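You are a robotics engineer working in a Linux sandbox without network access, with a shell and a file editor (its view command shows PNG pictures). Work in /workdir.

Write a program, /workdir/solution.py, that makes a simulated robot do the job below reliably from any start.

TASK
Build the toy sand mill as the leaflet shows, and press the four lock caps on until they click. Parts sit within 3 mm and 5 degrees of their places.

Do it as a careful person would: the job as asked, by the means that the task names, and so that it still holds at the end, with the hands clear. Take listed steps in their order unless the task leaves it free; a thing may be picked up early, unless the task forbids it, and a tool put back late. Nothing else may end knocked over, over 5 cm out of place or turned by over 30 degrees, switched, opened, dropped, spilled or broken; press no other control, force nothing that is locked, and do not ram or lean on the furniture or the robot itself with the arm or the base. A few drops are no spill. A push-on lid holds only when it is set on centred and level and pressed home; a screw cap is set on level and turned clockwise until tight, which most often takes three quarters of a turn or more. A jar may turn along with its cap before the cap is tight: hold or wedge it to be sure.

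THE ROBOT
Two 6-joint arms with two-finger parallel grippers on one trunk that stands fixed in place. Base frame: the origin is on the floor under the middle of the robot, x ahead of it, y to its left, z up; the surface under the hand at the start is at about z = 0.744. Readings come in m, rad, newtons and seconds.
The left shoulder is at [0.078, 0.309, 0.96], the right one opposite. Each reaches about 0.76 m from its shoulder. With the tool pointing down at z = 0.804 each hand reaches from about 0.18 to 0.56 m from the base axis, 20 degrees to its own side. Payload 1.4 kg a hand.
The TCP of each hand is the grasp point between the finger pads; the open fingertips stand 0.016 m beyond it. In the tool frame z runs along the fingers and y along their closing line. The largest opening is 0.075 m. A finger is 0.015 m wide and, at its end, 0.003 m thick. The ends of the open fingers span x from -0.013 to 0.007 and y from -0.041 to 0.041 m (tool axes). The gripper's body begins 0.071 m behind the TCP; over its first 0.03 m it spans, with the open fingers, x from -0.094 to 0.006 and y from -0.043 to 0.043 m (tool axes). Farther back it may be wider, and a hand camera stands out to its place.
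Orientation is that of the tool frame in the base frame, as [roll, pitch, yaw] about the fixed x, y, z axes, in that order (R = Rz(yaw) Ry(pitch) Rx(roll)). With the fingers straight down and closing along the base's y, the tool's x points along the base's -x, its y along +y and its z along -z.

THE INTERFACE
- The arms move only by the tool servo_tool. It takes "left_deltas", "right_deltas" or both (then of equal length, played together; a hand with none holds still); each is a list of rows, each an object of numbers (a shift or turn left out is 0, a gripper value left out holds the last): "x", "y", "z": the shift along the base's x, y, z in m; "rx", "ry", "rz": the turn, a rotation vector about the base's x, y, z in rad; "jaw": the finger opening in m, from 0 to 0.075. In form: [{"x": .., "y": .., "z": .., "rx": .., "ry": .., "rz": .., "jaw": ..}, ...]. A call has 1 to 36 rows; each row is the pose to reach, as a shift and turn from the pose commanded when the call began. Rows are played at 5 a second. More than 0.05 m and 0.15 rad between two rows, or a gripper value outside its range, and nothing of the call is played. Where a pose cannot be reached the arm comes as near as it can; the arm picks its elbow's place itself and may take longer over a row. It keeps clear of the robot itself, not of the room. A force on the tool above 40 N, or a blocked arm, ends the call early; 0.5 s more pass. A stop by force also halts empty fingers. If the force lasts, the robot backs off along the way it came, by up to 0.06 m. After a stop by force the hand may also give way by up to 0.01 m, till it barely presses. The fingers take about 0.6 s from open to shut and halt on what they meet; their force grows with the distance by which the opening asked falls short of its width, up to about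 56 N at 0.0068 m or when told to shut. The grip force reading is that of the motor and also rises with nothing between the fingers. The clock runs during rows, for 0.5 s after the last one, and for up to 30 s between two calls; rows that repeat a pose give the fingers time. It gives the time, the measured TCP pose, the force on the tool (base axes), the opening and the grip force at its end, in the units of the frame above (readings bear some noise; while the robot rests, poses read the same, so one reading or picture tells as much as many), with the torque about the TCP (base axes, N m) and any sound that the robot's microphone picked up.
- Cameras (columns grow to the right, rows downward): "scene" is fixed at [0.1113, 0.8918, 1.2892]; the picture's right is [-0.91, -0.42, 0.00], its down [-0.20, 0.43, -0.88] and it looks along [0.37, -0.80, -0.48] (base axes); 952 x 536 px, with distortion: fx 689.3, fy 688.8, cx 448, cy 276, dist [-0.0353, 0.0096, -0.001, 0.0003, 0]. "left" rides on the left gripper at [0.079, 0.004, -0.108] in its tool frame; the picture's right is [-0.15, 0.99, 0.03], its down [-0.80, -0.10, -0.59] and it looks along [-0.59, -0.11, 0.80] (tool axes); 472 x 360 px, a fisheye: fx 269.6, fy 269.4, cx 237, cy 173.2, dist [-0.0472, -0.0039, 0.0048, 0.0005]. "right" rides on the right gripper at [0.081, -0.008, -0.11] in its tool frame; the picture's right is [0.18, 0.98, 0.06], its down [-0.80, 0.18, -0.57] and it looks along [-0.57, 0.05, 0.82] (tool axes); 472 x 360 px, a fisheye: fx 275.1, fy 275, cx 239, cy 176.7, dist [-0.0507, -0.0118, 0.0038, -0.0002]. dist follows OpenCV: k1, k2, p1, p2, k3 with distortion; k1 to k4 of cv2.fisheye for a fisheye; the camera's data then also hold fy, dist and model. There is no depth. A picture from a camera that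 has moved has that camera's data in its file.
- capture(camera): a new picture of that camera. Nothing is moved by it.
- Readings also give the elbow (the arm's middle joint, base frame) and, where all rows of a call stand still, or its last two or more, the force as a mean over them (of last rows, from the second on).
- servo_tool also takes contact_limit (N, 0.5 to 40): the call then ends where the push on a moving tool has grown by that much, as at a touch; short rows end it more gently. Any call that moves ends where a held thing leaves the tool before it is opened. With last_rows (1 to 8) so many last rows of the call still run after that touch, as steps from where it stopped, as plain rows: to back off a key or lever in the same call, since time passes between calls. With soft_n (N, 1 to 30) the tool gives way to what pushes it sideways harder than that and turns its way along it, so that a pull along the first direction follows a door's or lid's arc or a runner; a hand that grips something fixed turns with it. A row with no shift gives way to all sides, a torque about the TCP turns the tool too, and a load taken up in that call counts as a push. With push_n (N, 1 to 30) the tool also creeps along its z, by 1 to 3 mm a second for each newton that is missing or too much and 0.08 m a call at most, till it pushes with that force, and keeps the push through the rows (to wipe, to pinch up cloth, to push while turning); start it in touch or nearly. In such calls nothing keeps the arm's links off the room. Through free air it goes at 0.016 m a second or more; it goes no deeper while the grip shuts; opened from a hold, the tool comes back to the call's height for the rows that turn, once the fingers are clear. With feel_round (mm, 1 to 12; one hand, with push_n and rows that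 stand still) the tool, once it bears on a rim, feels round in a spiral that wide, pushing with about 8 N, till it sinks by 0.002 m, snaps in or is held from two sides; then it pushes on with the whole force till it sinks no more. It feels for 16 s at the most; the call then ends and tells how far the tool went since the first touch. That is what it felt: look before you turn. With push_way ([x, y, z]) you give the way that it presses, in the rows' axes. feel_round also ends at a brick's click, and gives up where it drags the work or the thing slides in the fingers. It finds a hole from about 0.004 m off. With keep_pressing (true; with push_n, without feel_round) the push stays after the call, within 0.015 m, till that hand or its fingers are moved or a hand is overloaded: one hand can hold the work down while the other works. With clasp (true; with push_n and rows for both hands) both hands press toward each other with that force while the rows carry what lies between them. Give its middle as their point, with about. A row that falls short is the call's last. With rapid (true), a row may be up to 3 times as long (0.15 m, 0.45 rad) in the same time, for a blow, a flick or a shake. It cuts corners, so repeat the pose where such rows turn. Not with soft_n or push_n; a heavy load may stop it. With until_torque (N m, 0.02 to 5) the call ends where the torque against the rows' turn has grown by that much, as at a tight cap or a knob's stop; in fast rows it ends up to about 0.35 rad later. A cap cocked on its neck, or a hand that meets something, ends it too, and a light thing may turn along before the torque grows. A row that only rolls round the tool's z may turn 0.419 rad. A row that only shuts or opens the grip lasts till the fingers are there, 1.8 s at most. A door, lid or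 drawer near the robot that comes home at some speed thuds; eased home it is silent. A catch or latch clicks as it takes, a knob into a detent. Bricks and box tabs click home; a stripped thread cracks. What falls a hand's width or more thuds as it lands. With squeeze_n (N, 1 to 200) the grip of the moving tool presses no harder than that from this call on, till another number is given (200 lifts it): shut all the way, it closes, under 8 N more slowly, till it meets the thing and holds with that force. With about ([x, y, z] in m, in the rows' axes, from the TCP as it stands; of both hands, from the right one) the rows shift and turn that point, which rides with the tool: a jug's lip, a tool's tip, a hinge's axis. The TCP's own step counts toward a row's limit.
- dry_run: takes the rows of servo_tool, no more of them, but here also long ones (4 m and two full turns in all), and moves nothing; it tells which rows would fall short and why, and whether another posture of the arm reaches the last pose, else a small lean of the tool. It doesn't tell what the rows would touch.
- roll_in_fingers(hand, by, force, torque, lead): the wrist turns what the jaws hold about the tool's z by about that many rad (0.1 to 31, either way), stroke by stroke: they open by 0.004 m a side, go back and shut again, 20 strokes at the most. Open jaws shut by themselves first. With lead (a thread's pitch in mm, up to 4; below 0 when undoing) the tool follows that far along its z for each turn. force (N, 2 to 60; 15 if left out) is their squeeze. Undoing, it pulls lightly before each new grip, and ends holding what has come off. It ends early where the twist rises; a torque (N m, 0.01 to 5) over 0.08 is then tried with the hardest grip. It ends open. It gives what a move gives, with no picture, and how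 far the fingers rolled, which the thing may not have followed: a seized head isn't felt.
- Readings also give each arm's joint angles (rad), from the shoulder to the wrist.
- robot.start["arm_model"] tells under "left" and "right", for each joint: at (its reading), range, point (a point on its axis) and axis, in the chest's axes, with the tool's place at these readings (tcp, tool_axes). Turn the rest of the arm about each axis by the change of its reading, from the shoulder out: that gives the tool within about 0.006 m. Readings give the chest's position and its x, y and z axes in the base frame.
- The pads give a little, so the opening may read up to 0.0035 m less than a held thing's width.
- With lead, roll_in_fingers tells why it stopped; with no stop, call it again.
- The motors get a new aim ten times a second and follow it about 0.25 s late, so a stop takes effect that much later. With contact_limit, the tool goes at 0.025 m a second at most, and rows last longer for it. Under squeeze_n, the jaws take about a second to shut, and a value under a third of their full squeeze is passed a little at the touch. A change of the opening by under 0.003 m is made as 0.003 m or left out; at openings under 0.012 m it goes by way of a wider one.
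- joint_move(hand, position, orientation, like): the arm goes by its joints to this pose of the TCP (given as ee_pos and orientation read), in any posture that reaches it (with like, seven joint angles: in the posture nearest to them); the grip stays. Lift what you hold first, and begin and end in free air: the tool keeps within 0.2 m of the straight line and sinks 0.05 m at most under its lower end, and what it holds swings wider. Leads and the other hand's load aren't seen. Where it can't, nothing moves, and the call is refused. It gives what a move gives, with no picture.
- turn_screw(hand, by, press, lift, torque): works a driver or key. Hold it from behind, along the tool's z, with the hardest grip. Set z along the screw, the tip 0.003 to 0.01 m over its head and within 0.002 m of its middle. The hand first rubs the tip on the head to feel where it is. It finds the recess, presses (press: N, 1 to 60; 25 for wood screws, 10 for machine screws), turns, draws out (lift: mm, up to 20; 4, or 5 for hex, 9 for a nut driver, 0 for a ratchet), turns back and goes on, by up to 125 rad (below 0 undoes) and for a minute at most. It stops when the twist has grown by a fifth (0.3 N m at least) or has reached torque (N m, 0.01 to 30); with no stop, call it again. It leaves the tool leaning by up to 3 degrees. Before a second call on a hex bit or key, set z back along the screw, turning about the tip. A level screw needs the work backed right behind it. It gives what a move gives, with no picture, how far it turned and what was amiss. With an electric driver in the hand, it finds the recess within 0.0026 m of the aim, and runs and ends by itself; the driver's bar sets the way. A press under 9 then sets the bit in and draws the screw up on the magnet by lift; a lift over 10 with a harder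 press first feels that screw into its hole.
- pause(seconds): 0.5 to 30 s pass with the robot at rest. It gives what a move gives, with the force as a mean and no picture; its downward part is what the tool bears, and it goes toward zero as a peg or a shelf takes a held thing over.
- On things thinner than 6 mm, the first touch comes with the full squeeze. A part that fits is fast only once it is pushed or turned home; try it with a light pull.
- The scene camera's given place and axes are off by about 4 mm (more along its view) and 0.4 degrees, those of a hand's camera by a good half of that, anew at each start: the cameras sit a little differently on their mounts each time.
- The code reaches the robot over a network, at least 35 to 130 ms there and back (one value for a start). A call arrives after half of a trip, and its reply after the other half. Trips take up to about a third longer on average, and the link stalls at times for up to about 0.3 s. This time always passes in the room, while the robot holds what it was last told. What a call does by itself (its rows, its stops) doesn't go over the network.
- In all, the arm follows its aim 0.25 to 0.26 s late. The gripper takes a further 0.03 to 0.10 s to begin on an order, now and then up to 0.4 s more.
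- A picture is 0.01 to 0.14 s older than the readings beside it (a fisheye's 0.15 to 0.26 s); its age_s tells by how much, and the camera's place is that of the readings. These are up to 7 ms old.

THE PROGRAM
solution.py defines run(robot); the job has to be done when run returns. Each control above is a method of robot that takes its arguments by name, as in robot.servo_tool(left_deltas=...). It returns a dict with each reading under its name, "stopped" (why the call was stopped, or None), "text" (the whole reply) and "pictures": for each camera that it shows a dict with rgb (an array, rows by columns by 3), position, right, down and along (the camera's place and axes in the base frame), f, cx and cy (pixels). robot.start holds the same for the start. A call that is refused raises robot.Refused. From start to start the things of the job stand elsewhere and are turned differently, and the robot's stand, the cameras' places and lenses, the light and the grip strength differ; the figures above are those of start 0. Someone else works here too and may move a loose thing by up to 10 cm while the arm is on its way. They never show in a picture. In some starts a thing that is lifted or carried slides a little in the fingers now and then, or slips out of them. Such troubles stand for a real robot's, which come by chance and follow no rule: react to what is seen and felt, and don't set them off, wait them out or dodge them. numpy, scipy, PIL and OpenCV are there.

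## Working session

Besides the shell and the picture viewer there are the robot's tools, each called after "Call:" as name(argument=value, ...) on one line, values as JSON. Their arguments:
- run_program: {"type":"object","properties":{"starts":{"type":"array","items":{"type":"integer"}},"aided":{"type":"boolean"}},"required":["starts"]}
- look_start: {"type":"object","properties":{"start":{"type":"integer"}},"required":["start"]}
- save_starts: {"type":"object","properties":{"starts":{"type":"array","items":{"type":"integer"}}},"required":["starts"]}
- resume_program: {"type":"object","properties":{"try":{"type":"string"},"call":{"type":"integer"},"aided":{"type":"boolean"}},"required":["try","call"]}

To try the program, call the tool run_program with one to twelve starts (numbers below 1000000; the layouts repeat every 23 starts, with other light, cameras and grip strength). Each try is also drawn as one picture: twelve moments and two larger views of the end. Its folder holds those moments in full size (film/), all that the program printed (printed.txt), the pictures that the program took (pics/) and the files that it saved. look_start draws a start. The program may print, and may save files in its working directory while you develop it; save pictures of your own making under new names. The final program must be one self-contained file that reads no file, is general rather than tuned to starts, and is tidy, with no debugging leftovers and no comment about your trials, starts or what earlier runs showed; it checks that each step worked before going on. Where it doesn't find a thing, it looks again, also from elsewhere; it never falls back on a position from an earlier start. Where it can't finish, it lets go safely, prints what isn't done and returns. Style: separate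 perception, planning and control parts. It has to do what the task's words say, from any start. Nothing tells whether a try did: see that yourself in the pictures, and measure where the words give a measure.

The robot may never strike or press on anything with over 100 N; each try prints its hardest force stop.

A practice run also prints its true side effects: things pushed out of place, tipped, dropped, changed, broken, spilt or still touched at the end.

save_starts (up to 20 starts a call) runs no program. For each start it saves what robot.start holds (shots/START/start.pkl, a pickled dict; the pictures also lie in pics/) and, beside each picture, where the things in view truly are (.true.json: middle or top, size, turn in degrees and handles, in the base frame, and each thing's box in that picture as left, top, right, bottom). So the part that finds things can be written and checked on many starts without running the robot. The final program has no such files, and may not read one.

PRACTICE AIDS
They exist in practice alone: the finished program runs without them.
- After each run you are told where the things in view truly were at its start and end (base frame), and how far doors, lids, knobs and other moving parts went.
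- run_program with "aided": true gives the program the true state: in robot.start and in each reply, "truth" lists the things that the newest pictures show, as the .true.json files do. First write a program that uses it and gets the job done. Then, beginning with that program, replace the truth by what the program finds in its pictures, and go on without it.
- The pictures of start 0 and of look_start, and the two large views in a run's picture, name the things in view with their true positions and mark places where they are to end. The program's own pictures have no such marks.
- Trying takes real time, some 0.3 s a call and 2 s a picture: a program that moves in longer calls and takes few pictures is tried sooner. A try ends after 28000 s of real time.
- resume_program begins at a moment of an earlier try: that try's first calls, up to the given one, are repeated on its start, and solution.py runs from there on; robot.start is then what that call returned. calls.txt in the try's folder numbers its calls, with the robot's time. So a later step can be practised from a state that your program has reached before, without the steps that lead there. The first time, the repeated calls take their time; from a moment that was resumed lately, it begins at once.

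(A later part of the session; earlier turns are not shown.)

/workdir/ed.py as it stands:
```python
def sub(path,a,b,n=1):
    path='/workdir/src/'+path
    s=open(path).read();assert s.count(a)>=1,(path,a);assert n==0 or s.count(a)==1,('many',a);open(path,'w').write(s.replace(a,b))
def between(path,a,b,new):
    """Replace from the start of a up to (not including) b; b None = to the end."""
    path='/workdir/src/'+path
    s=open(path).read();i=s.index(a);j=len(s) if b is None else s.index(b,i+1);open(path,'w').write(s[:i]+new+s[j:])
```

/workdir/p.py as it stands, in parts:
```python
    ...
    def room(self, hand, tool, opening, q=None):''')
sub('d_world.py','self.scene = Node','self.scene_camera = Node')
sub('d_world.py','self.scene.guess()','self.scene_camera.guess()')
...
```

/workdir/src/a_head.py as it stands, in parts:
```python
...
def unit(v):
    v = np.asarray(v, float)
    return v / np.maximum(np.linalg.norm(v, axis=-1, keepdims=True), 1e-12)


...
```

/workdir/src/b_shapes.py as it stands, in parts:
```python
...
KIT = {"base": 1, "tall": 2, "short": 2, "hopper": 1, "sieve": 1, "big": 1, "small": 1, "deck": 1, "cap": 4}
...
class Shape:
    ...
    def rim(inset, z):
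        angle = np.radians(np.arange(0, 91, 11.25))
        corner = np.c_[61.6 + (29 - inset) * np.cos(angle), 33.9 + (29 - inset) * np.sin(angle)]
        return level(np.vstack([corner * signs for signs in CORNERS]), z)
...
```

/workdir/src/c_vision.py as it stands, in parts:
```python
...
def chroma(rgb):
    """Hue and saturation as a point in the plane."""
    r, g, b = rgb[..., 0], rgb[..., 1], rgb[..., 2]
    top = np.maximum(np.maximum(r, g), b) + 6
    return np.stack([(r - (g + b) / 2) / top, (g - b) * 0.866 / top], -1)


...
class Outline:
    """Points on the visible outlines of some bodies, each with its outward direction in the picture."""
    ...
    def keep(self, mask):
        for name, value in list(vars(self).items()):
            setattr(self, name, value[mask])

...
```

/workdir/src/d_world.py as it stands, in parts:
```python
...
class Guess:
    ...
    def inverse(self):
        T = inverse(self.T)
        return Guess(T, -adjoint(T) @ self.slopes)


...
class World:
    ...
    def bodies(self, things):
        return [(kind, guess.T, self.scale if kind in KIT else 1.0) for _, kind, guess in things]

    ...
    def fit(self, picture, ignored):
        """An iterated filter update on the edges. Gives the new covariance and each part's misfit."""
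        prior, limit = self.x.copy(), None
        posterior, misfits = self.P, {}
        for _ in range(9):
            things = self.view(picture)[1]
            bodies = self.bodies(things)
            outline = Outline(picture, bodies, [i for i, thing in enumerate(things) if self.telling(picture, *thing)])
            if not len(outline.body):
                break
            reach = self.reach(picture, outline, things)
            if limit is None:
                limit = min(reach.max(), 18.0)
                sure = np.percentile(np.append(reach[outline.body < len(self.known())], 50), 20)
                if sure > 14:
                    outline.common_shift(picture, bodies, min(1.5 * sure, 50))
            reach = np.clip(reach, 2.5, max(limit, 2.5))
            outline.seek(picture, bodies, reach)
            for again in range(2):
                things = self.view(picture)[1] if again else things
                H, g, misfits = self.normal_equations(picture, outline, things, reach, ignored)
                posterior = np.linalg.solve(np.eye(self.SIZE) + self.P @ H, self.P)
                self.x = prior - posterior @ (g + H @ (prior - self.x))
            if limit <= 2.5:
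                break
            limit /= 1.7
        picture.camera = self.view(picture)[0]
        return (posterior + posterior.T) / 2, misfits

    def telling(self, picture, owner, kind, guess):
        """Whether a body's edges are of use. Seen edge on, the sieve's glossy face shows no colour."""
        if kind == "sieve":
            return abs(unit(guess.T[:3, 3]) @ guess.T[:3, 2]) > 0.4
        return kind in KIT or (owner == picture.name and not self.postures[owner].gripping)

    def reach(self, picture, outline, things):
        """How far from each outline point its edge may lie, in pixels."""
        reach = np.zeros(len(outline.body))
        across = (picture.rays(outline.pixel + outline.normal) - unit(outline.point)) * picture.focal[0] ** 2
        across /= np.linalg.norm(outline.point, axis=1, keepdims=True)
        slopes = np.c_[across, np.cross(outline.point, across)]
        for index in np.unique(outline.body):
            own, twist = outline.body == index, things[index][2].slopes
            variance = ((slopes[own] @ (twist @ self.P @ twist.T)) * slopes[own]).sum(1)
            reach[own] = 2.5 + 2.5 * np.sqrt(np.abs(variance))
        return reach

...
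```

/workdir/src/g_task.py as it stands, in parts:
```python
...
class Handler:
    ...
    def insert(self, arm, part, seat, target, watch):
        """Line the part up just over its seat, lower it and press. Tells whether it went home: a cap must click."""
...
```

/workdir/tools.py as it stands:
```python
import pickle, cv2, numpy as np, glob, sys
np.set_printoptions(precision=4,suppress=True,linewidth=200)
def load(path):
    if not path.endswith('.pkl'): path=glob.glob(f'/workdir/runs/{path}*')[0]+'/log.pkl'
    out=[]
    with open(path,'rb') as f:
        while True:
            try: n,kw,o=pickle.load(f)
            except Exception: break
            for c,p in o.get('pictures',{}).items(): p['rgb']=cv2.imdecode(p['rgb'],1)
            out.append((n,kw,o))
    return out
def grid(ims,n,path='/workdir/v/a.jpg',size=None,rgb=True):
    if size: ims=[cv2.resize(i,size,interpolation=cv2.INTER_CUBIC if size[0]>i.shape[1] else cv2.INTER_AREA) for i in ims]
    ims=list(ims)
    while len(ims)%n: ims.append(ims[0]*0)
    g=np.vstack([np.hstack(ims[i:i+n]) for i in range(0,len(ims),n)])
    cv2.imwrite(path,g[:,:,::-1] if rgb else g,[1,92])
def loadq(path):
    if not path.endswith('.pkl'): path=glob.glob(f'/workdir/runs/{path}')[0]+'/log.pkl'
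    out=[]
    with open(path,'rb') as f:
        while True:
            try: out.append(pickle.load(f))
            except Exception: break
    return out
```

View /workdir/v/a.jpg

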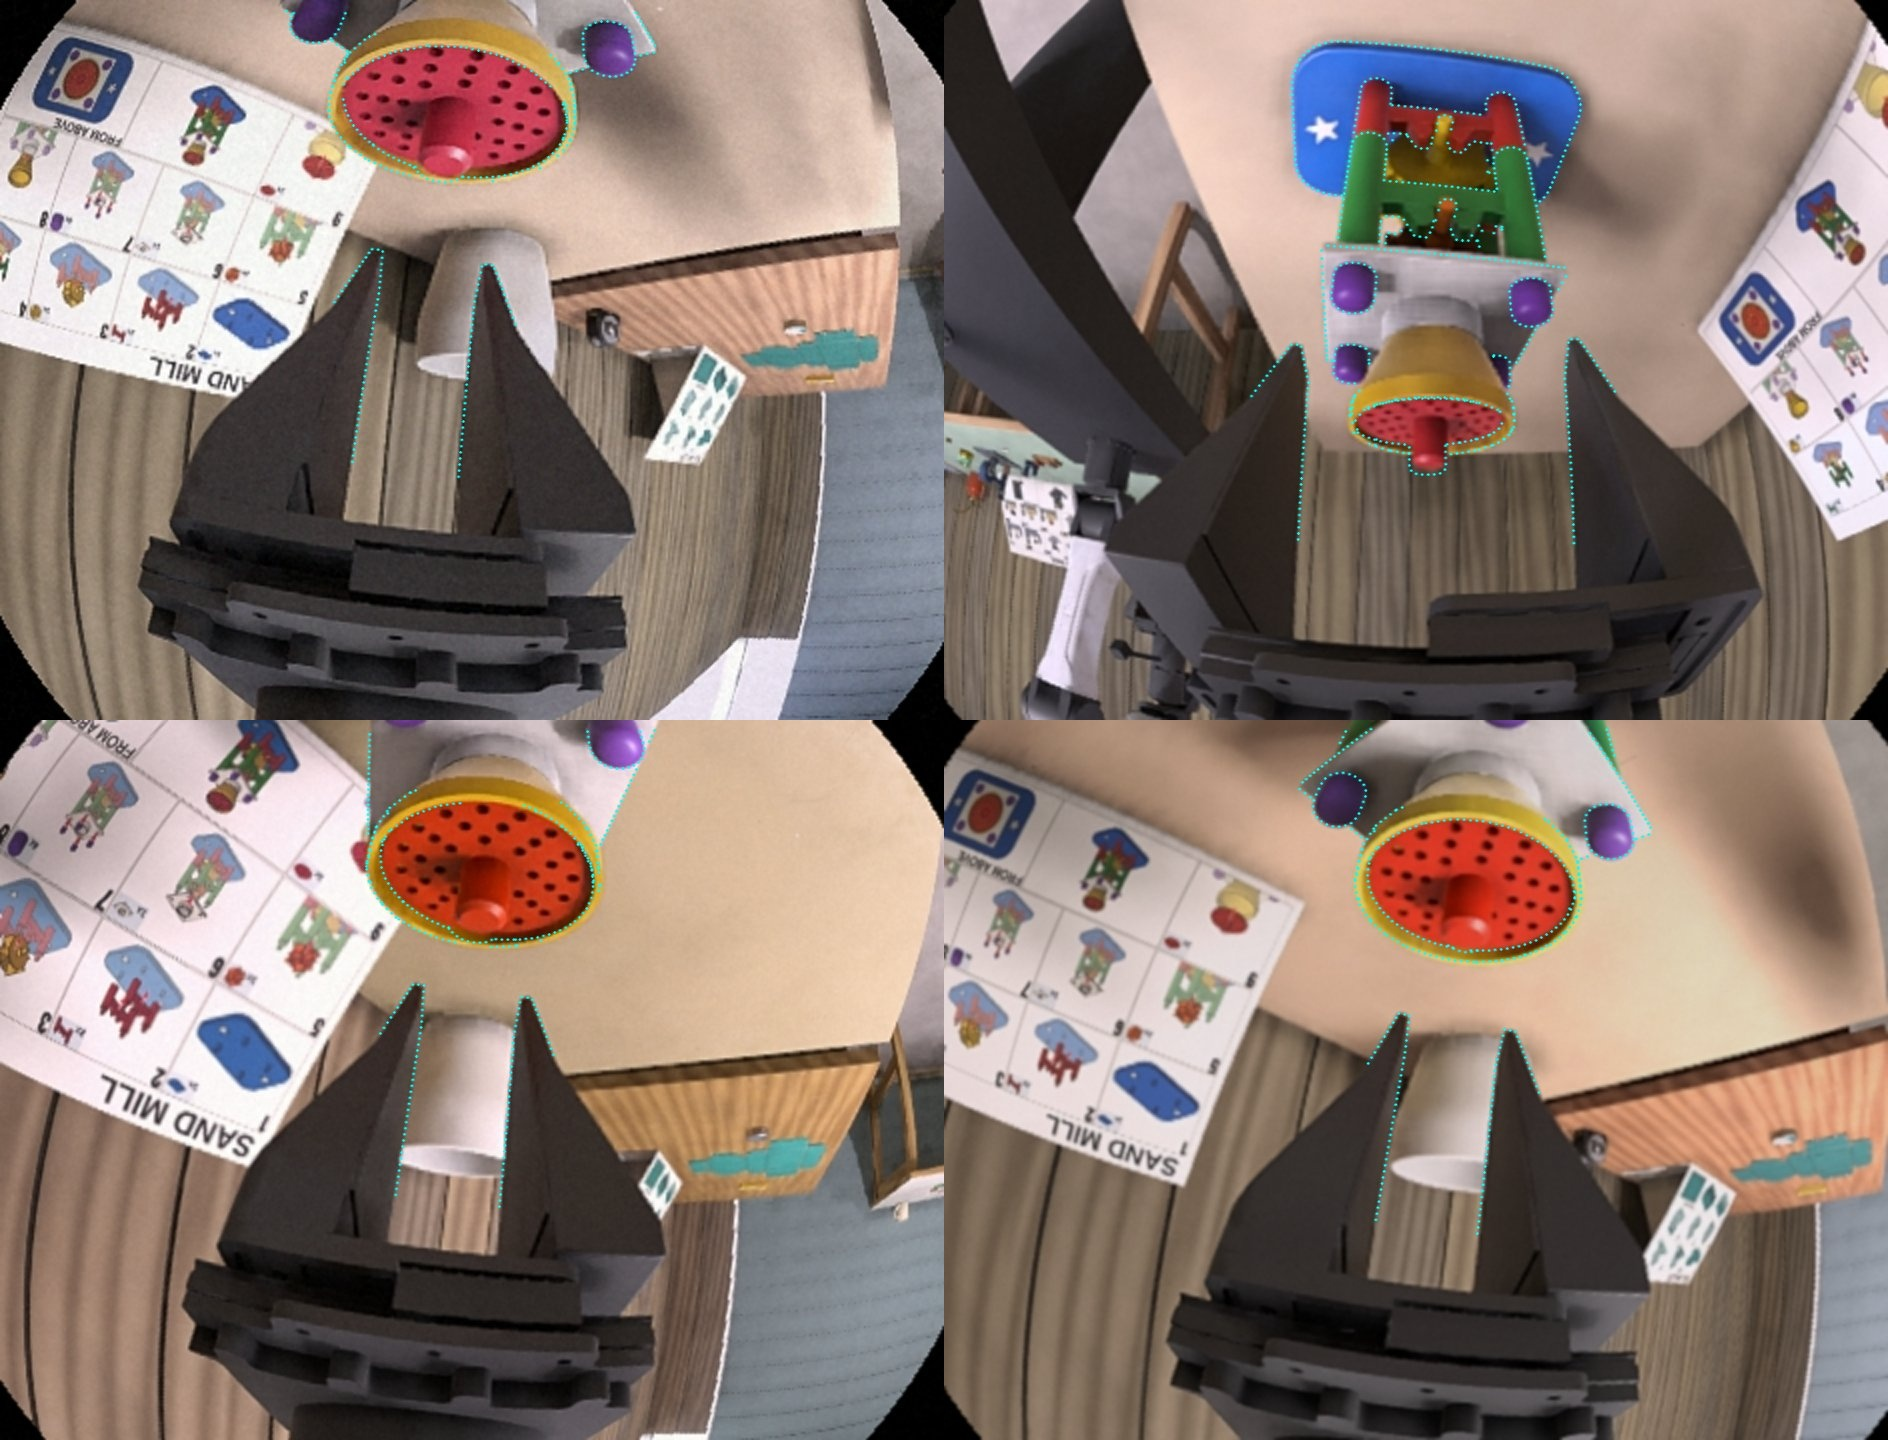

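```bash
cd /workdir && for s in 8 11 16 17 2 5 1 19; do echo == $s; awk '/^MOVE/{f=($2=="hopper"||$2=="sieve")&&/fit/} f' runs/010_start$s/dbg.txt | grep  "MOVE\|  in \[\|push\|RESULT\|TRUTH" | sed 's/  */ /g; s/array//g' | cut -c1-110 ; done; python3 - <<'EOF'
import sys; sys.path.insert(0,'/workdir')
from tools import *
L=loadq('/workdir/runs/010_start16/log.pkl')
for n,kw,o in L[::-1]:
    if o.get('truth'):
        for t in o['truth']:
            if t['name'] in('sand hopper','hopper sieve','top deck','mill base'): print(t)
        break
EOF
```

```text
== 8
MOVE hopper left tilt 20 width 2 fit cost 0.0 [533.5 404.6 746.4] -> [420.6 94.2 905.2] call 367 wall 826 cpu 
MOVE hopper left tilt 20 width 2 fit cost 0.0 [572. 363.9 747.6] -> [420.4 94.3 905.2] call 371 wall 834 cpu 4
 in [ -0.2 -0.5 -0.6 8.3 -15. -22.8] [ 2.9 -0.6 1.5]
 push 3 [ 0.3 -0.4 0.3 7.5 -16.7 -20.9] [-0.1 -0.4 0.1]
 RESULT [ 0.2 0.6 -0.1 -4.2 -1.5 36.7] [0.7 1.6 0.3]
 TRUTH [ -0. 1. 182.8] z [156.2 209.3] yaw -63.0 tilt 0 base [0.428, 0.09, 0.754] -2.0
MOVE sieve right tilt 38 width 16 fit cost 1.3 [ 690.1 -365.3 746.6] -> [420.3 95. 953.3] call 393 wall 874 cp
 in [ 0.8 0.6 -0.9 5.4 -22.2 -30.2] [-2.4 -2. -0.3]
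 push 3 [ 0.5 0.4 -1.6 3.9 -20.8 -30.3] [0. 0. 0.5]
 RESULT [-2.3 -1. 2.4 91.3 30.6 32. ] [2.5 3. 5.5]
 TRUTH [ -1. -0. 214.2] z [202.4 226. ] yaw -51.0 tilt 0 base [0.428, 0.09, 0.754] -2.0
== 11
MOVE hopper right tilt 30 width 2 fit cost 0.6 [ 357.1 -361. 739. ] -> [ 579.5 -352.4 895.7] call 394 wall 811
 in [ -0. 0.1 -0.7 -14.3 -8.3 1.1] [3.3 0.1 1.4]
 push 3 [ 0.4 0. -0.3 -13.9 -9.6 2.2] [-1.1 1. 0.2]
 RESULT [ -0.3 -1. -0.5 -19.8 16.5 -7.5] [1.5 1.1 1.5]
 TRUTH [ 0. 0. 183.2] z [156.3 210. ] yaw -18.0 tilt 0 base [0.573, -0.35, 0.747] 10.0
MOVE sieve right tilt 30 width 16 fit cost 0.9 [ 305.2 -496.1 739. ] -> [ 579.4 -352.4 943. ] call 419 wall 87
 in [ 0.5 0.1 -3.6 10.2 -3.9 -77.2] [-1.5 0.3 0.6]
 push 3 [ 2.3 -0.1 -1.1 8.5 -10.8 -77.9] [0.2 0. 2.7]
 RESULT [-3. 0. 3.5 76.8 46. 81.9] [2.4 4.3 5.1]
 TRUTH [ -2.9 0.5 214.1] z [203.1 226. ] yaw -34.0 tilt 0 base [0.573, -0.35, 0.747] 10.0
== 16
MOVE hopper right tilt 38 width 2 fit cost 1.0 [ 639.1 -312.7 738.1] -> [578.9 -50.7 889.3] call 832 wall 1671
 in [ -0.9 0.7 -5.1 4.6 -0.7 -40.3] [-1.2 -0.6 1.7]
 push 3 [ 1.7 2.2 0.6 9.8 -11.4 -39.4] [-2.1 -1.8 -0.3]
 RESULT [ -0.4 -2. -0.6 -11.5 15.8 33.7] [2.8 1.2 1.1]
 TRUTH [ 2.9 -0.3 184. ] z [157.2 210.9] yaw -33.0 tilt 0 base [0.566, -0.032, 0.743] -129.0
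MOVE sieve right tilt 38 width 15 fit cost 1.8 [ 395.3 -324.9 738.2] -> [579.7 -51.5 934.8] call 862 wall 1725
 in [ -0.6 -0.4 -1.4 5.2 -13.7 -36.6] [-1.3 -1.1 -0.1]
 push 3 [ -0.6 0.1 0.9 4.8 -15.6 -35.1] [-1.4 -0.7 0.1]
 RESULT [-2.9 -0.9 0.1 -0.9 -5.2 35.8] [0.9 0.6 0.3]
 TRUTH [ 3.6 -1.1 216.1] z [204.7 227.5] yaw 82.0 tilt 0 base [0.566, -0.032, 0.743] -129.0
== 17
MOVE hopper right tilt 38 width 2 fit cost 1.0 [ 660.4 -240.4 750. ] -> [488. 53.2 903.8] call 348 wall 813 cp
 in [ 0.2 0.4 -0.4 7.3 -7.9 -10.5] [2.1 1.3 1.6]
 push 3 [ 0.3 0.1 0.1 6.4 -8.7 -13.4] [-0.6 -0.7 2.4]
 RESULT [ -0.7 -1.1 0.4 -12.9 -8.4 -5.7] [1.1 1.7 0.9]
 TRUTH [ -1.3 -0.7 182.7] z [155.3 209. ] yaw 19.0 tilt 0 base [0.476, 0.057, 0.761] -162.0
MOVE sieve right tilt 38 width 15 fit cost 1.5 [ 409.9 -374.9 750.2] -> [487.7 52.8 950.8] call 374 wall 857 c
MOVE sieve right tilt 38 width 15 fit cost 1.5 [ 412.9 -372.8 750.1] -> [488.2 53. 950.4] call 410 wall 925 cp
 in [ -0.1 -0.8 -7.1 3.3 0.1 -39.1] [-1.8 -1.2 1.1]
 push 3 [ -1.3 -3.7 -6.4 -11.1 3.6 -43.4] [-0.1 0.8 2.4]
 in [ -0.1 0.2 -0.5 14.6 -14.5 -23.2] [-2.3 -1.9 -0.3]
 push 3 [ 0. 0.3 -0.9 14.4 -14.3 -23.2] [1.6 0.8 1.4]
 RESULT [-0.5 0.8 2.1 52.5 50.8 24.5] [1.6 3.3 4.2]
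 TRUTH [ -2.2 -0.3 214.3] z [202.1 225.4] yaw 22.0 tilt 0 base [0.476, 0.057, 0.761] -162.0
== 2
MOVE hopper left tilt 30 width 2 fit cost 0.4 [408.1 478.5 738.5] -> [560. 121.1 897.3] call 571 wall 1198 cpu
 in [-1.3 -0.3 -2.1 10.6 1.3 9.8] [ 4.3 -1.5 1.8]
 push 3 [-1. -0.5 -1.1 9.8 -0.4 9.4] [ 0.1 -0.8 0.6]
 RESULT [ 0.2 0.5 -0. -0.9 -5.4 -8.6] [0.6 1.6 0.3]
 TRUTH [ 0.4 0.9 182.7] z [156.2 209.3] yaw -60.0 tilt 0 base [0.564, 0.124, 0.748] -64.0
MOVE sieve left tilt 30 width 16 fit cost 0.5 [359.7 -30.2 738.3] -> [559.9 121.7 945.2] call 609 wall 1268 cp
 in [ -0.2 -0.2 -1. 2.5 -21.1 -9. ] [-0.7 0.1 1. ]
 push 3 [ -0.5 0.2 -0.3 2.5 -19. -9.8] [-3.4 1.6 -1.7]
 RESULT [-2.5 1.6 0.9 -8.2 -4.4 12.9] [1.5 1. 0.5]
 TRUTH [ -1.3 -0.5 214.2] z [202.4 226. ] yaw 73.0 tilt 0 base [0.564, 0.124, 0.748] -64.0
== 5
MOVE hopper left tilt 30 width 2 fit cost 0.6 [351.8 347.8 732.7] -> [548.1 116.5 893. ] call 368 wall 755 cpu
 in [ 0.7 -0. -2.3 0.7 -38.1 -18.7] [-3.3 0.7 -0.6]
 push 3 [ 0.5 -0.6 -2.1 -1.4 -36.7 -19.3] [-1.6 0.5 2.7]
 RESULT [ 0.2 -0.3 0.3 4.5 7.4 12.7] [0.1 1.6 0.5]
 TRUTH [ -1. -1. 183.8] z [156.6 210.1] yaw -30.0 tilt 0 base [0.542, 0.116, 0.744] 89.0
MOVE sieve left tilt 30 width 16 fit cost 0.9 [ 498.3 -136.3 732.7] -> [548.3 116.8 942. ] call 395 wall 804 c
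 in [ 0.9 -0.1 -0.4 -8.8 -22.9 8.8] [-4.9 1.6 -1.1]
 push 3 [ 0.4 -0. -1. -8.5 -20.1 8.2] [ 2.7 -1.4 1.8]
 RESULT [-1.9 -0.5 0.9 -2.1 2.1 -7.5] [1.8 1.1 0.2]
 TRUTH [ -0. 1. 215.] z [203.3 226.6] yaw -59.0 tilt 0 base [0.542, 0.116, 0.744] 89.0
== 1
MOVE hopper right tilt 50 width 2 fit cost 2.7 [ 714.2 -494.8 740.9] -> [484.5 -20.3 895.3] call 425 wall 873 
 in [ 0.6 0.5 -1.6 -12.7 9.1 11.3] [1.5 0.8 1.8]
 push 3 [ 0.5 0.5 -1.4 -11.7 9.6 11.8] [ 0.2 -1.3 1.5]
 RESULT [ -0.3 -1.4 0.2 -21.2 1.4 -21.3] [1.6 1.5 1.2]
 TRUTH [ -0.9 -1.1 182.9] z [156.6 210.2] yaw -33.0 tilt 0 base [0.482, -0.017, 0.75] 172.0
MOVE sieve right tilt 30 width 15 fit cost 0.7 [ 408.5 -313.5 741.1] -> [483.6 -20.9 942.5] call 446 wall 928 
 in [ -0.4 -0.6 -5.2 7.9 -11.1 -4.4] [0.7 0.3 1.2]
 push 3 [ 1.2 0.1 -0.3 12.4 -17.7 -5.2] [-0.8 -0.3 1.5]
 RESULT [-3. -1.4 1.8 -4.5 7.9 7.1] [3. 2.7 0.5]
 TRUTH [ 1. 0.1 215.3] z [203.1 226.4] yaw 38.0 tilt 0 base [0.482, -0.017, 0.75] 172.0
== 19
MOVE hopper right tilt 45 width 2 fit cost 1.8 [ 663.6 -206.4 751.8] -> [487.8 115.1 902.3] call 465 wall 974 
 in [ 0.5 0.4 -0.4 23.6 -16.6 -7.7] [-1.3 -0.9 1.2]
 push 3 [ 2. 1.1 0.7 26.8 -21.7 -8.6] [-1.8 -2.4 1.4]
 RESULT [ 0.1 -2.2 -1.2 -15.6 -18. 5.8] [2. 0.2 1.4]
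 TRUTH [ 1.1 -1. 183.6] z [156.6 210.5] yaw 30.0 tilt 0 base [0.485, 0.113, 0.761] -94.0
MOVE sieve left tilt 20 width 15 fit cost 0.3 [383.2 -49.3 752. ] -> [486.7 114.2 946.9] call 528 wall 1068 cp
 in [ 0.5 -0.2 -2. 3.9 -24.3 -14.5] [-0.9 0. 0.6]
 push 3 [ 0.7 -1. -0.4 2. -25.7 -16. ] [ 1.1 -0.4 2.5]
 RESULT [-1.7 0.1 1.5 -8.5 25.2 17.4] [2.2 2.1 1.5]
 TRUTH [ 0.1 -1. 215.8] z [204.4 227.2] yaw 11.0 tilt 0 base [0.485, 0.113, 0.761] -94.0
{'name': 'mill base', 'centre': [0.566, -0.032, 0.743], 'size': [0.178, 0.123, 0.024], 'yaw': -129.0, 'tilt': 0, 'foot_top_z': [0.731, 0.755]}
{'name': 'top deck', 'centre': [0.565, -0.033, 0.887], 'size': [0.101, 0.094, 0.021], 'yaw': -129.0, 'tilt': 0, 'foot_top_z': [0.876, 0.897]}
{'name': 'sand hopper', 'centre': [0.564, -0.033, 0.909], 'size': [0.071, 0.071, 0.052], 'yaw': -161.0, 'tilt': 0, 'foot_top_z': [0.883, 0.935]}
{'name': 'hopper sieve', 'centre': [0.563, -0.034, 0.94], 'size': [0.064, 0.064, 0.022], 'yaw': 133.0, 'tilt': 0, 'foot_top_z': [0.929, 0.951]}
```

```bash
cd /workdir && cat t24.py; cat > /tmp/h.py <<'EOF'
import sys; sys.path.insert(0,'/workdir')
from lib import *
ims=[]
for s,n in [(8,166),(11,177),(1,193),(11,175)]:
    im=cv2.imread(f'/workdir/runs/010_start{s}/o/{n}.jpg')[0:330,280:660,::-1].astype(np.float32)
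    c=chroma(im);h=np.degrees(np.arctan2(c[...,1],c[...,0]))
    v=cv2.applyColorMap(np.clip((h+20)/80*255,0,255).astype(np.uint8),cv2.COLORMAP_JET)
    ims.append(np.vstack([im[...,::-1].astype(np.uint8),v]))
    print(s,np.round(h[110:240:4,130]).astype(int))
cv2.imwrite('/workdir/v/a.jpg',np.hstack(ims))
EOF
python3 /tmp/h.py
```

```text
from lib import *
# t24 run checkpoint end kind : replays the tracking of one part
run,c0,c1,kind=sys.argv[1],int(sys.argv[2]),int(sys.argv[3]),sys.argv[4]
R=Replay(run,c0);w=R.w;part=R.part(kind)[int(sys.argv[5]) if sys.argv[5:] else 0];ims=[];np.set_printoptions(precision=1)
seat=[s for s in leaflet(w.base) if s.kind==kind][0]
while R.n<c1:
    R.n+=1;n,kw,o=R.L[R.n]
    if n=='capture':
        d=o['pictures'][kw['camera']];p=Picture(kw['camera'],dict(d,rgb=cv2.imdecode(d['rgb'],1)),w.postures);t=time.time()
        lost=list(track(w,[p],[part]));tr=[t for t in o['truth'] if t['name']==NAMES[kind]];b=[t for t in o['truth'] if t['name']=='mill base']
        rel=inverse(w.where(w.base))@w.where(part);s=''
        if tr and b:
            B=pose(b[0]['centre'][:2]+[b[0]['foot_top_z'][0]],rot(EZ*np.radians(b[0]['yaw'])));tr=min(tr,key=lambda t:np.linalg.norm(t['centre']-w.where(part)[:3,3]));s=(apply(rel,part.shape.centre*w.scale)-apply(inverse(B),tr['centre']))*1000,tr['tilt']
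        print(R.n,p.name,'%.2fs'%(time.time()-t),{k.kind:'%d/%.2f'%v for k,v in p.matches.items() if k.kind in(kind,'hopper')},'LOST' if lost else '',rel[:3,3]*1000/w.scale,'tilt %.1f'%np.degrees(np.arccos(rel[2,2])),'err',s)
        k=3 if p.name!='scene' else 5
        ims.append(cv2.getRectSubPix(overlay(w,p,k),(560,560),tuple(map(float,k*p.locate(apply(w.where(part),part.shape.centre)[None])[0]))));continue
    ev=None
    for h in HANDS:
        if 'jaw' in kw.get(h+'_deltas',[{}])[0]:
            g=kw[h+'_deltas'][0]['jaw']==0
            if g!=R.b.rig.arms[h].gripping: ev=(h,g,w.where(part))
            R.b.rig.arms[h].gripping=g
    R.b.rig.read(o)
    if ev: w.attach(part,ev[0],ev[2],pivot=0.01*EZ) if ev[1] else w.attach(part,w.base,ev[2],2.0);print('grip' if ev[1] else 'open')
grid(ims[-12:],4,size=(450,450))
8 [-10 -10 -13  -7  -8  -9  -8  -7  -7  -9  -9  -9   0  33  64  46 125  56  16  24  19  21  21  21  21  21  19  19  16  22  22  25  20]
11 [15  9  9 12  9 11 12 10 11 11 10 10 11 11 11  1 12 15 17 41 41 40 39 44 63 29 28 20 39 31 31 31 31]
1 [ 21  83  23  22  26  16  19  33  33  36  34  77 166  63 158  44  59  30  20  30  35  24  24  24  24  24  24  24  24  24  24  22  22]
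11 [  9   8   8  18  26  30  33  29  35  36  38  39  38  38  38  42  39  34  22 106  14  11  10  12  10  11  12  10  11   4   4  10  12]
```

View /workdir/v/a.jpg

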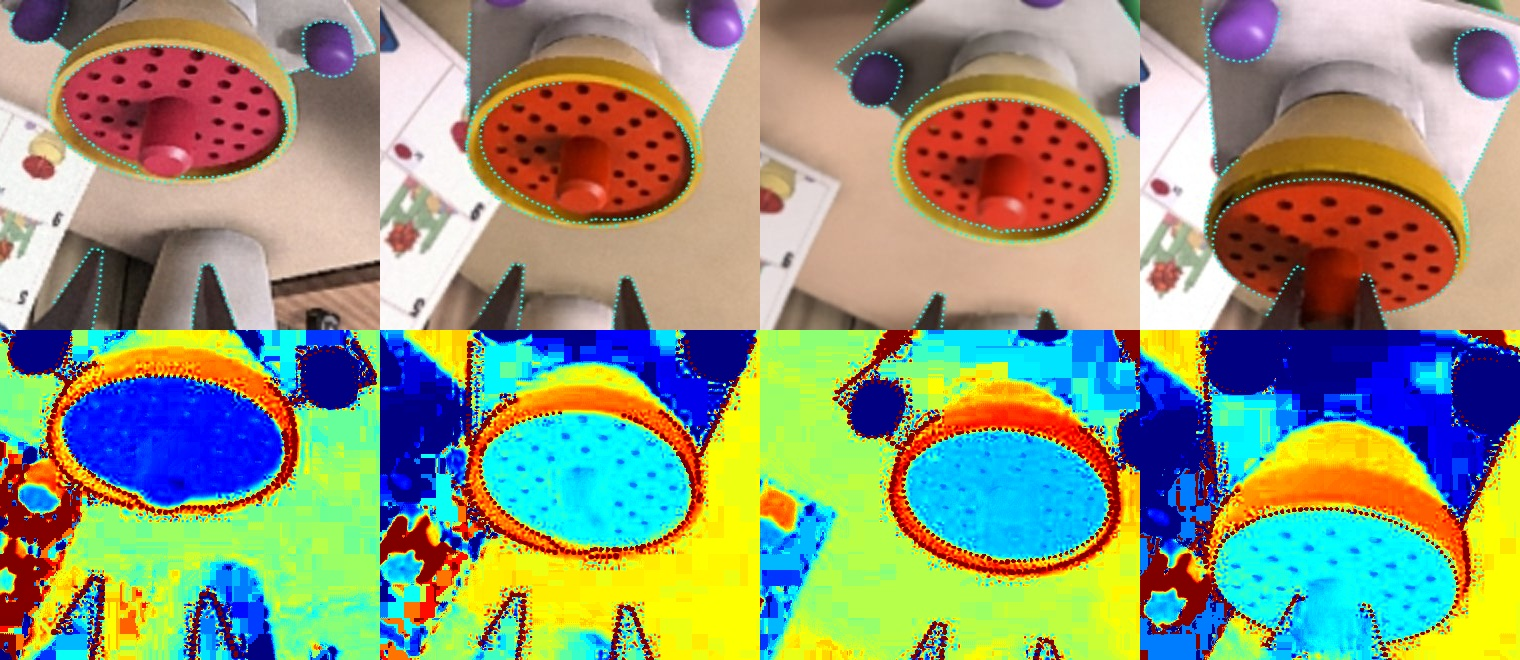

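```bash
cd /workdir && ls runs/010_start11/ck | sort -n | tail -18 | head -8 | tr '\n' ' '; python3 t24.py 010_start11 419 449 sieve
```

```text
86.pkl 112.pkl 125.pkl 147.pkl 175.pkl 201.pkl 215.pkl 247.pkl 421 right 0.08s {'sieve': '96/0.99'}  [-293.8  -92.    -0.3] tilt 0.2 err (array([ 1. , -2.5, -0.1]), 0)
423 right 0.08s {'sieve': '97/1.00'}  [-293.8  -92.    -0.3] tilt 0.2 err (array([ 1. , -2.5, -0.1]), 0)
grip
427 right 0.09s {'sieve': '94/0.88'}  [-295.3  -91.2   31. ] tilt 0.6 err (array([ 1.6, -2.1,  0.4]), 0)
428 scene 0.06s {'hopper': '38/0.95'}  [-295.3  -91.1   31. ] tilt 0.6 err (array([ 1.5, -1.9,  0.4]), 0)
430 right 0.07s {'hopper': '63/0.85', 'sieve': '94/0.91'}  [  0.9  -3.7 233.6] tilt 0.2 err (array([ 0.4, -0.5, -1.1]), 0)
431 scene 0.06s {'hopper': '39/0.97'}  [  0.9  -3.7 233.6] tilt 0.2 err (array([ 0.4, -0.5, -1.1]), 0)
436 right 0.08s {'hopper': '51/0.89', 'sieve': '94/0.76'}  [  1.4   0.4 212.8] tilt 1.5 err (array([ 0.2, -0.7, -0. ]), 2)
437 scene 0.06s {'hopper': '19/0.95'}  [  1.4   0.4 212.8] tilt 1.5 err (array([ 0.2, -0.7, -0. ]), 2)
440 right 0.08s {'hopper': '50/0.89', 'sieve': '94/0.67'}  [ -0.5  -0.3 211.8] tilt 0.2 err (array([ 0.4, -0.4,  0. ]), 0)
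441 scene 0.06s {'hopper': '17/0.94'}  [ -0.6  -0.3 211.8] tilt 0.2 err (array([ 0.4, -0.4,  0. ]), 0)
open
446 right 0.10s {'hopper': '110/0.68', 'sieve': '68/0.60'}  [ -2.8   0.6 206.9] tilt 4.7 err (array([ 0.6, -0.7,  4.1]), 0)
447 scene 0.06s {'hopper': '37/0.81'}  [ -2.8   0.6 207. ] tilt 4.7 err (array([ 0.6, -0.7,  4.1]), 0)
449 right 0.09s {'hopper': '66/0.84'}  [ -2.8   0.7 206.9] tilt 4.7 err (array([ 0.6, -0.7,  4. ]), 0)
```

View /workdir/v/a.jpg

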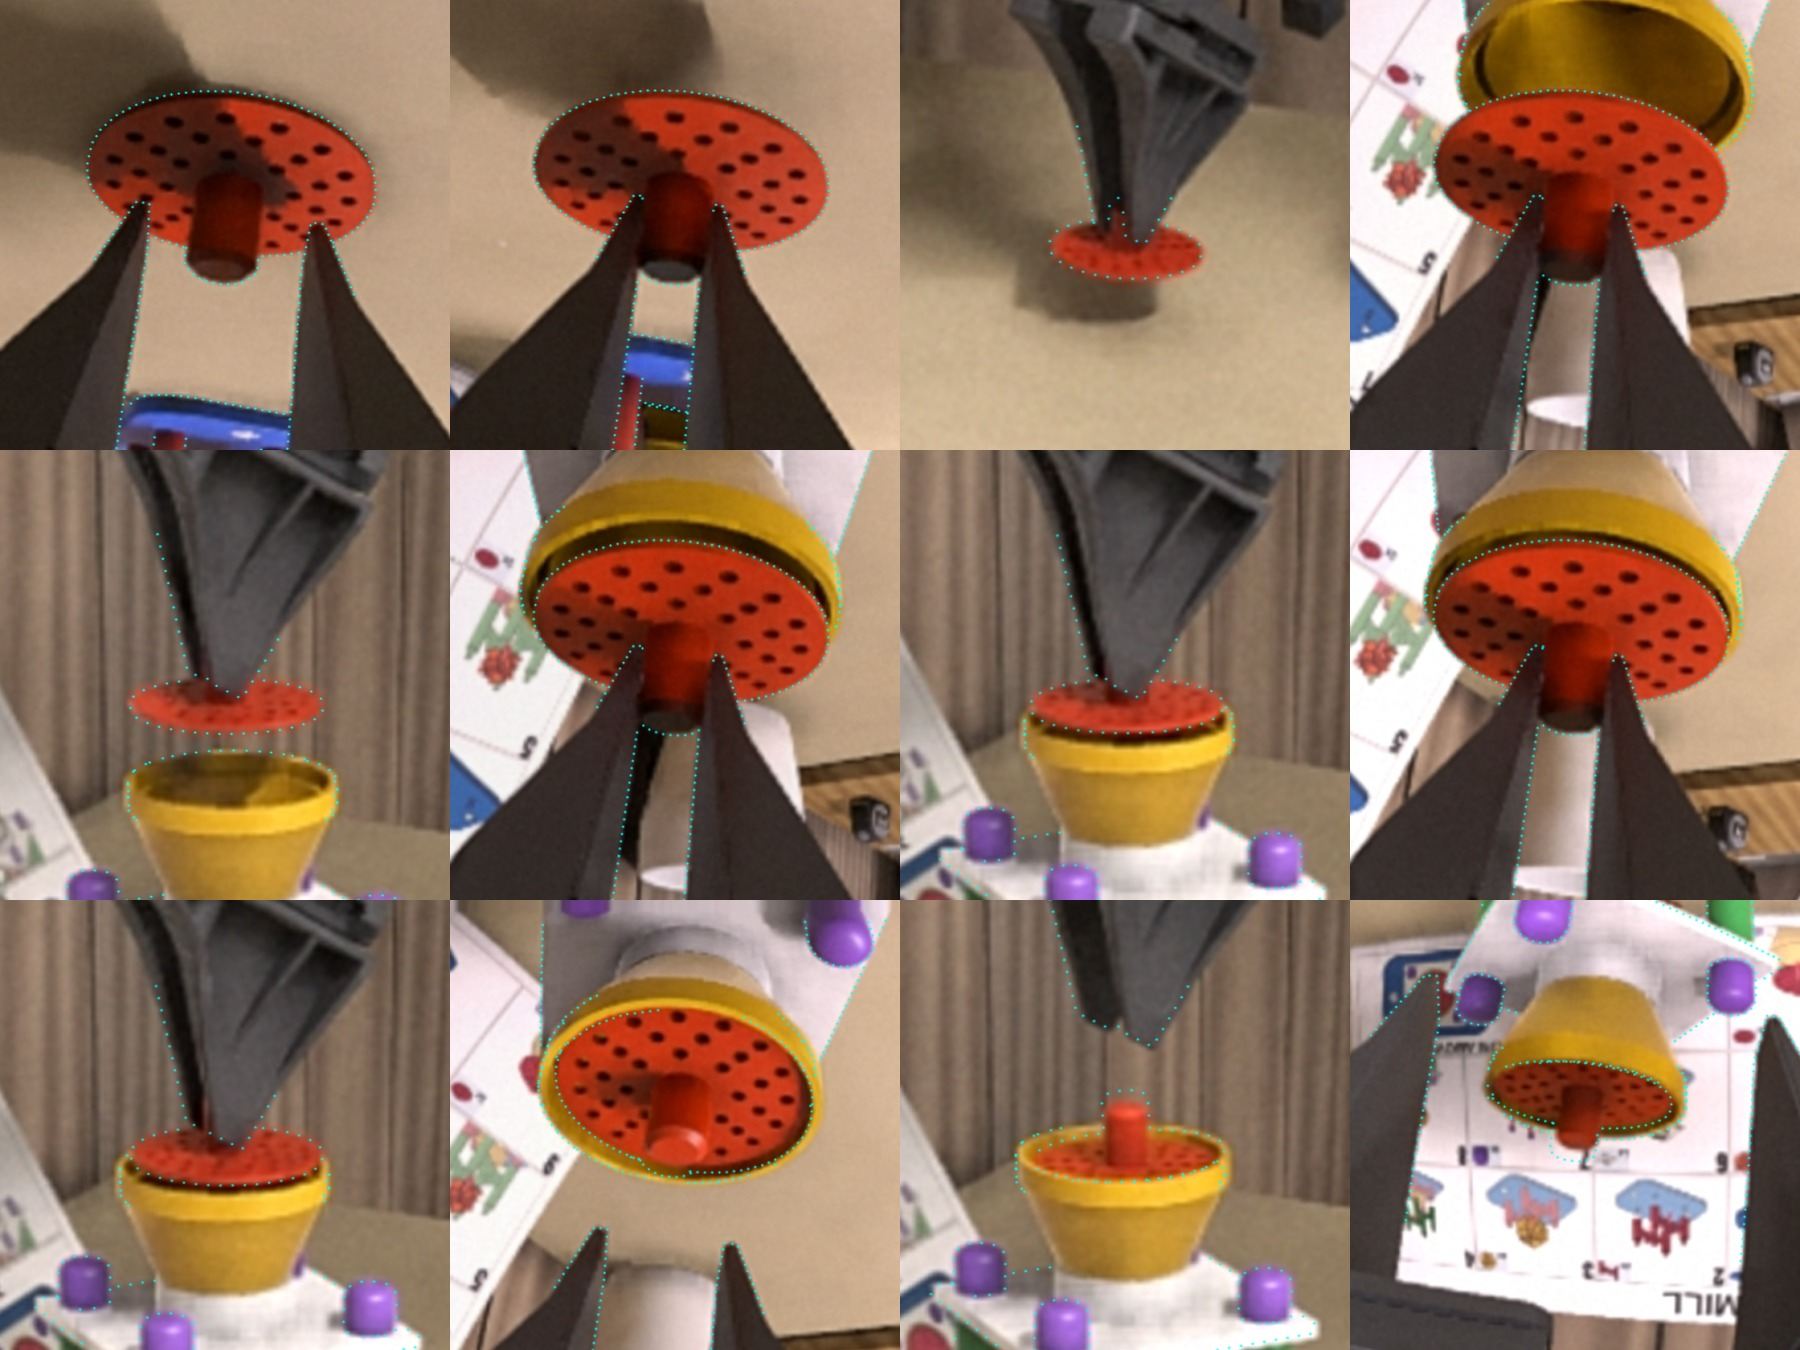

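```bash
cd /workdir && cat > /tmp/e.py <<'EOF'
import sys; sys.path.insert(0,'/workdir')
from ed import *
sub('d_world.py','''            outline = Outline(picture, bodies, [i for i, thing in enumerate(things) if self.telling(picture, *thing)])
''','''            outline = self.telling_edges(picture, things)
''')
between('d_world.py','    def telling(self','    def reach(self','''    def telling_edges(self, picture, things):
        """The outlines of the parts and of the camera's own empty fingers. The sieve's glossy disc shows no colour
        when seen edge on, and in the hopper its near half is easily mixed up with the hopper's rim."""
        outline = Outline(picture, self.bodies(things), [
            index for index, (owner, kind, _) in enumerate(things)
            if kind in KIT or (owner == picture.name and not self.postures[owner].gripping)])
        for index, (owner, kind, guess) in enumerate(things):
            if kind == "sieve":
                eye = unit(inverse(guess.T)[:3, 3])
                misleading = (abs(eye[2]) < 0.4) | ((owner.holder is self.base) & (outline.local @ eye > -0.005))
                outline.keep(~(misleading & (outline.body == index) & (outline.local[:, 2] < 0.003)))
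        return outline

''')
EOF
python3 /tmp/e.py; python3 t24.py 010_start11 419 455 sieve | tail -6;  python3 t24.py 010_start8 393 426 sieve | tail -7; python3 t24.py 010_start1 446 490 sieve | tail -7;python3 t24.py 010_start17 410 470 sieve | tail -7
show(){ awk -v pat="$2" '/^MOVE/{buf=""} {buf=buf $0 "\n"} $0~pat{printf "%s", buf; exit}' runs/$1/dbg.txt | grep -Ev "${3:-^$}" | sed 's/  */ /g' | cut -c1-170; }
show 010_start19 "don't get"; show 010_start19 "doesn't go in" "settle"
```

```text
447 scene 0.08s {'hopper': '42/0.82', 'sieve': '9/0.67'}  [ -1.3   2.4 205.6] tilt 2.4 err (array([1.9, 1.5, 2.8]), 0)
449 right 0.17s {'hopper': '87/0.84', 'sieve': '13/0.93'}  [ -1.8   2.4 203.3] tilt 2.3 err (array([1.3, 1.4, 0.4]), 0)
450 scene 0.06s {'hopper': '51/0.69', 'sieve': '9/0.98'}  [ -1.8   2.3 203.3] tilt 2.4 err (array([1.3, 1.4, 0.4]), 0)
452 right 0.09s {'hopper': '75/0.82', 'sieve': '27/0.74'}  [ -1.5   2.6 203.7] tilt 3.7 err (array([1.5, 1.4, 0.8]), 0)
453 scene 0.06s {'hopper': '52/0.82', 'sieve': '10/0.99'}  [ -1.5   2.6 203.7] tilt 3.8 err (array([1.5, 1.4, 0.8]), 0)
454 scene 0.06s {'hopper': '52/0.84', 'sieve': '10/0.99'}  [ -1.5   2.6 203.7] tilt 3.8 err (array([1.5, 1.4, 0.8]), 0)
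413 right 0.06s {'hopper': '47/0.80', 'sieve': '96/0.83'}  [  0.6   1.2 212.9] tilt 0.8 err (array([0.7, 0.1, 0.1]), 1)
414 scene 0.05s {'hopper': '16/0.93', 'sieve': '2/0.00'}  [  0.6   1.2 212.9] tilt 0.8 err (array([0.7, 0.1, 0.1]), 1)
open
419 right 0.08s {'hopper': '139/0.83', 'sieve': '39/0.62'}  [ -2.6   0.7 204.7] tilt 3.1 err (array([-1.6,  0.2,  1.6]), 0)
420 scene 0.05s {'hopper': '45/0.97', 'sieve': '7/0.75'}  [ -2.2   1.1 204.3] tilt 3.2 err (array([-1.2,  0.5,  1.2]), 0)
424 left 0.08s {'hopper': '85/0.86', 'sieve': '13/0.90'}  [ -1.6   1.8 203.8] tilt 3.2 err (array([-0.5,  1.2,  0.7]), 0)
425 scene 0.05s {'hopper': '47/0.94', 'sieve': '7/0.86'}  [ -1.6   1.7 203.7] tilt 3.3 err (array([-0.5,  1.2,  0.7]), 0)
481 right 0.09s {'hopper': '83/0.81', 'sieve': '11/0.91'}  [  1.5   0.4 203.4] tilt 0.2 err (array([ 0.5,  0.2, -0.7]), 0)
482 scene 0.05s {'hopper': '31/0.90', 'sieve': '8/0.88'}  [  1.4   0.4 203.3] tilt 0.2 err (array([ 0.4,  0.2, -0.8]), 0)
484 right 0.09s {'hopper': '82/0.77', 'sieve': '13/0.83'}  [  1.4   0.4 203.2] tilt 0.2 err (array([ 0.4,  0.2, -0.9]), 0)
485 scene 0.05s {'hopper': '29/0.90', 'sieve': '8/0.75'}  [  1.4   0.4 203.2] tilt 0.2 err (array([ 0.4,  0.2, -0.9]), 0)
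486 scene 0.05s {'hopper': '29/0.93', 'sieve': '8/0.75'}  [  1.4   0.4 203.2] tilt 0.2 err (array([ 0.4,  0.2, -0.9]), 0)
488 right 0.09s {}  [  1.4   0.4 203.2] tilt 0.2 err (array([ 0.5,  0.3, -0.9]), 0)
489 scene 0.05s {'hopper': '33/0.85', 'sieve': '8/0.88'}  [  1.4   0.4 203.1] tilt 0.3 err (array([ 0.5,  0.3, -1. ]), 0)
461 right 0.09s {'hopper': '50/0.57', 'sieve': '15/0.67'}  [  0.5   1.  203.2] tilt 0.5 err (array([2.7, 1.2, 0.2]), 0)
462 scene 0.05s {'hopper': '22/0.87', 'sieve': '9/1.00'}  [  0.5   0.9 203.2] tilt 0.6 err (array([2.7, 1.1, 0.1]), 0)
463 scene 0.05s {'hopper': '22/0.88', 'sieve': '9/1.00'}  [  0.5   0.8 203.1] tilt 0.7 err (array([2.7, 0.9, 0.1]), 0)
465 right 0.08s {}  [  0.5   0.8 203.1] tilt 0.7 err (array([2.7, 1. , 0.1]), 0)
466 scene 0.06s {'hopper': '31/0.72', 'sieve': '9/0.78'}  [  0.5   0.7 203.1] tilt 0.8 err (array([2.7, 0.9, 0.1]), 0)
468 right 0.08s {}  [  0.6   0.7 203.1] tilt 0.8 err (array([2.7, 0.9, 0.1]), 0)
469 scene 0.05s {'hopper': '9/0.96'}  [  0.6   0.7 203.1] tilt 0.8 err (array([2.7, 0.9, 0.1]), 0)
MOVE tall left tilt 20 width 9 fit cost 1.8 [598.2 372.8 752.1] -> [521.7 112.5 817.2] call 140 wall 294 cpu 22
 pic 60 left tall 129/1.00
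 pic 61 left tall 149/0.80
 seen [ 7.3 -2.5 9.6 -49. 25.6 -3.4]
SETBACK the fingers don't get to the tall side frame
MOVE small left tilt 20 width 31 fit cost 2.0 [529.1 340.6 776.1] -> [488.9 114.8 866.4] call 188 wall 376 cpu 27
 pic 77 left small 159/0.93
 pic 78 left small 162/0.99
 seen [-0.1 0.3 -2.7 4. -1.6 1.7]
 gap 30.7 of 31.3
 pic 79 left small 162/0.98
 pic 80 scene small 54/0.94
 in hand [ 1.3 0. -1. -0.8 23.5 -2.2] gap 30.7
 pic 81 left small 156/0.97 base 36/1.00 tall 104/0.90 tall 115/0.99
 pic 82 scene small 54/0.92 base 72/0.99 tall 96/1.00 tall 70/0.99
 pic 83 left small 142/0.96 base 32/0.97 tall 102/0.97 tall 114/0.99
 pic 84 scene small 47/0.91 base 72/0.99 tall 95/0.99 tall 61/0.96
 seen [-0.9 -1.1 1.2 -3.2 13.4 -4.5]
 pic 85 left small 142/0.96 base 31/0.97 tall 102/0.97 tall 115/0.98
 pic 86 scene small 47/0.91 base 72/0.98 tall 95/1.00 tall 61/0.95
 seen [-0.7 -1.1 1.3 -3.9 11.6 -9.6]
 pic 87 left small 145/0.97 base 31/0.97 tall 106/0.98 tall 115/0.98
 pic 88 scene small 47/0.90 base 72/0.99 tall 95/1.00 tall 62/0.94
 seen [-0.2 0.1 1. 3.2 8.9 -9.5]
 in [-3.2 1. -9.1 0.5 12.1 -2.5] [-0.7 0.7 2.3]
 push 3 [-4.5 0.3 -9.5 -1.3 17.4 -4.9] [2.7 0.1 6.4]
 pic 89 left small 153/0.94 base 31/1.00 tall 104/0.96 tall 109/0.97
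 pic 90 scene small 47/0.82 base 72/0.99 tall 95/1.00 tall 61/0.97
 pic 91 left small 152/0.93 base 32/1.00 tall 101/0.95 tall 112/0.97
 pic 92 scene small 50/0.86 base 72/0.99 tall 95/0.99 tall 61/0.95
 seen [ 0.7 -0.7 -0.8 -5.2 3. -4.9]
 in [ 0.9 -1.7 -5.5 -14.1 -16.5 -5.1] [-2.9 1.4 1.8]
 push 3 [ 1. -2. -5.9 -14.1 -16.2 -5.2] [ 1.9 -0.2 4.1]
 pic 93 left small 164/0.95 base 33/1.00 tall 102/0.94 tall 104/0.98
 pic 94 scene small 51/0.85 base 72/0.99 tall 96/1.00 tall 62/0.94
 pic 95 left small 148/0.96 base 33/1.00 tall 100/0.96 tall 115/0.98
 pic 96 scene small 49/0.88 base 72/0.99 tall 94/1.00 tall 61/0.93
 seen [ 0.4 -0.3 1.7 4.6 -8.9 8. ]
 in [ 1.3 -0.5 -7.5 3.7 -8.6 0.6] [2.8 0.4 5.9]
 push 3 [ 1.6 -0.2 -7.6 3.6 -8.7 2.1] [0.2 0.6 4.9]
 pic 97 left small 167/0.96 base 31/1.00 tall 102/0.95 tall 113/0.97
 pic 98 scene small 51/0.89 base 72/0.97 tall 97/0.99 tall 62/0.98
 pic 99 left small 160/0.96 base 31/0.98 tall 106/0.97 tall 109/0.99
 pic 100 scene small 48/0.90 base 72/0.97 tall 94/1.00 tall 60/0.95
 seen [-0.1 -0.1 -1.4 7.9 2.4 10.4]
 in [-2.4 0.1 -7. 3.5 -8.6 0.3] [-5.6 1.9 2.3]
 push 3 [-3.6 0.3 -7.1 3.6 -1.8 1.4] [-2.8 0.8 2. ]
 pic 101 left small 171/0.97 base 32/0.99 tall 116/0.96 tall 89/1.00
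 pic 102 scene small 49/0.82 base 73/0.96 tall 97/1.00 tall 64/0.97
 pic 103 left small 142/0.96 base 33/1.00 tall 99/0.96 tall 112/0.98
 pic 104 scene small 47/0.91 base 72/0.97 tall 94/1.00 tall 61/0.95
 seen [ 0.5 -0.8 1.2 -3.5 -2.7 0.6]
 in [ 1.4 -1.3 -5.4 -9.4 -22.9 0.7] [-3.6 1.7 3.4]
 push 3 [ 1.4 -1.4 -5.7 -9.2 -21.3 0.1] [ 2.9 -1. 5.1]
 pic 105 left small 158/0.93 base 33/1.00 tall 97/0.95 tall 110/0.99
 pic 106 scene small 50/0.81 base 72/0.97 tall 96/0.99 tall 60/0.98
 pic 107 left small 155/0.95 base 31/1.00 tall 108/0.91 tall 114/0.97
 pic 108 scene small 47/0.87 base 72/0.97 tall 95/1.00 tall 62/0.94
 seen [ 0.2 -0. 0.6 10. -4.7 -1.9]
 in [-3.2 0.4 -7.2 4.3 -4.3 1.5] [-5. 2.3 2.7]
 push 3 [-5. -0.5 -7.2 1.7 3.7 0.6] [-2.3 1. 4.3]
SETBACK the small paddle wheel doesn't go in
```

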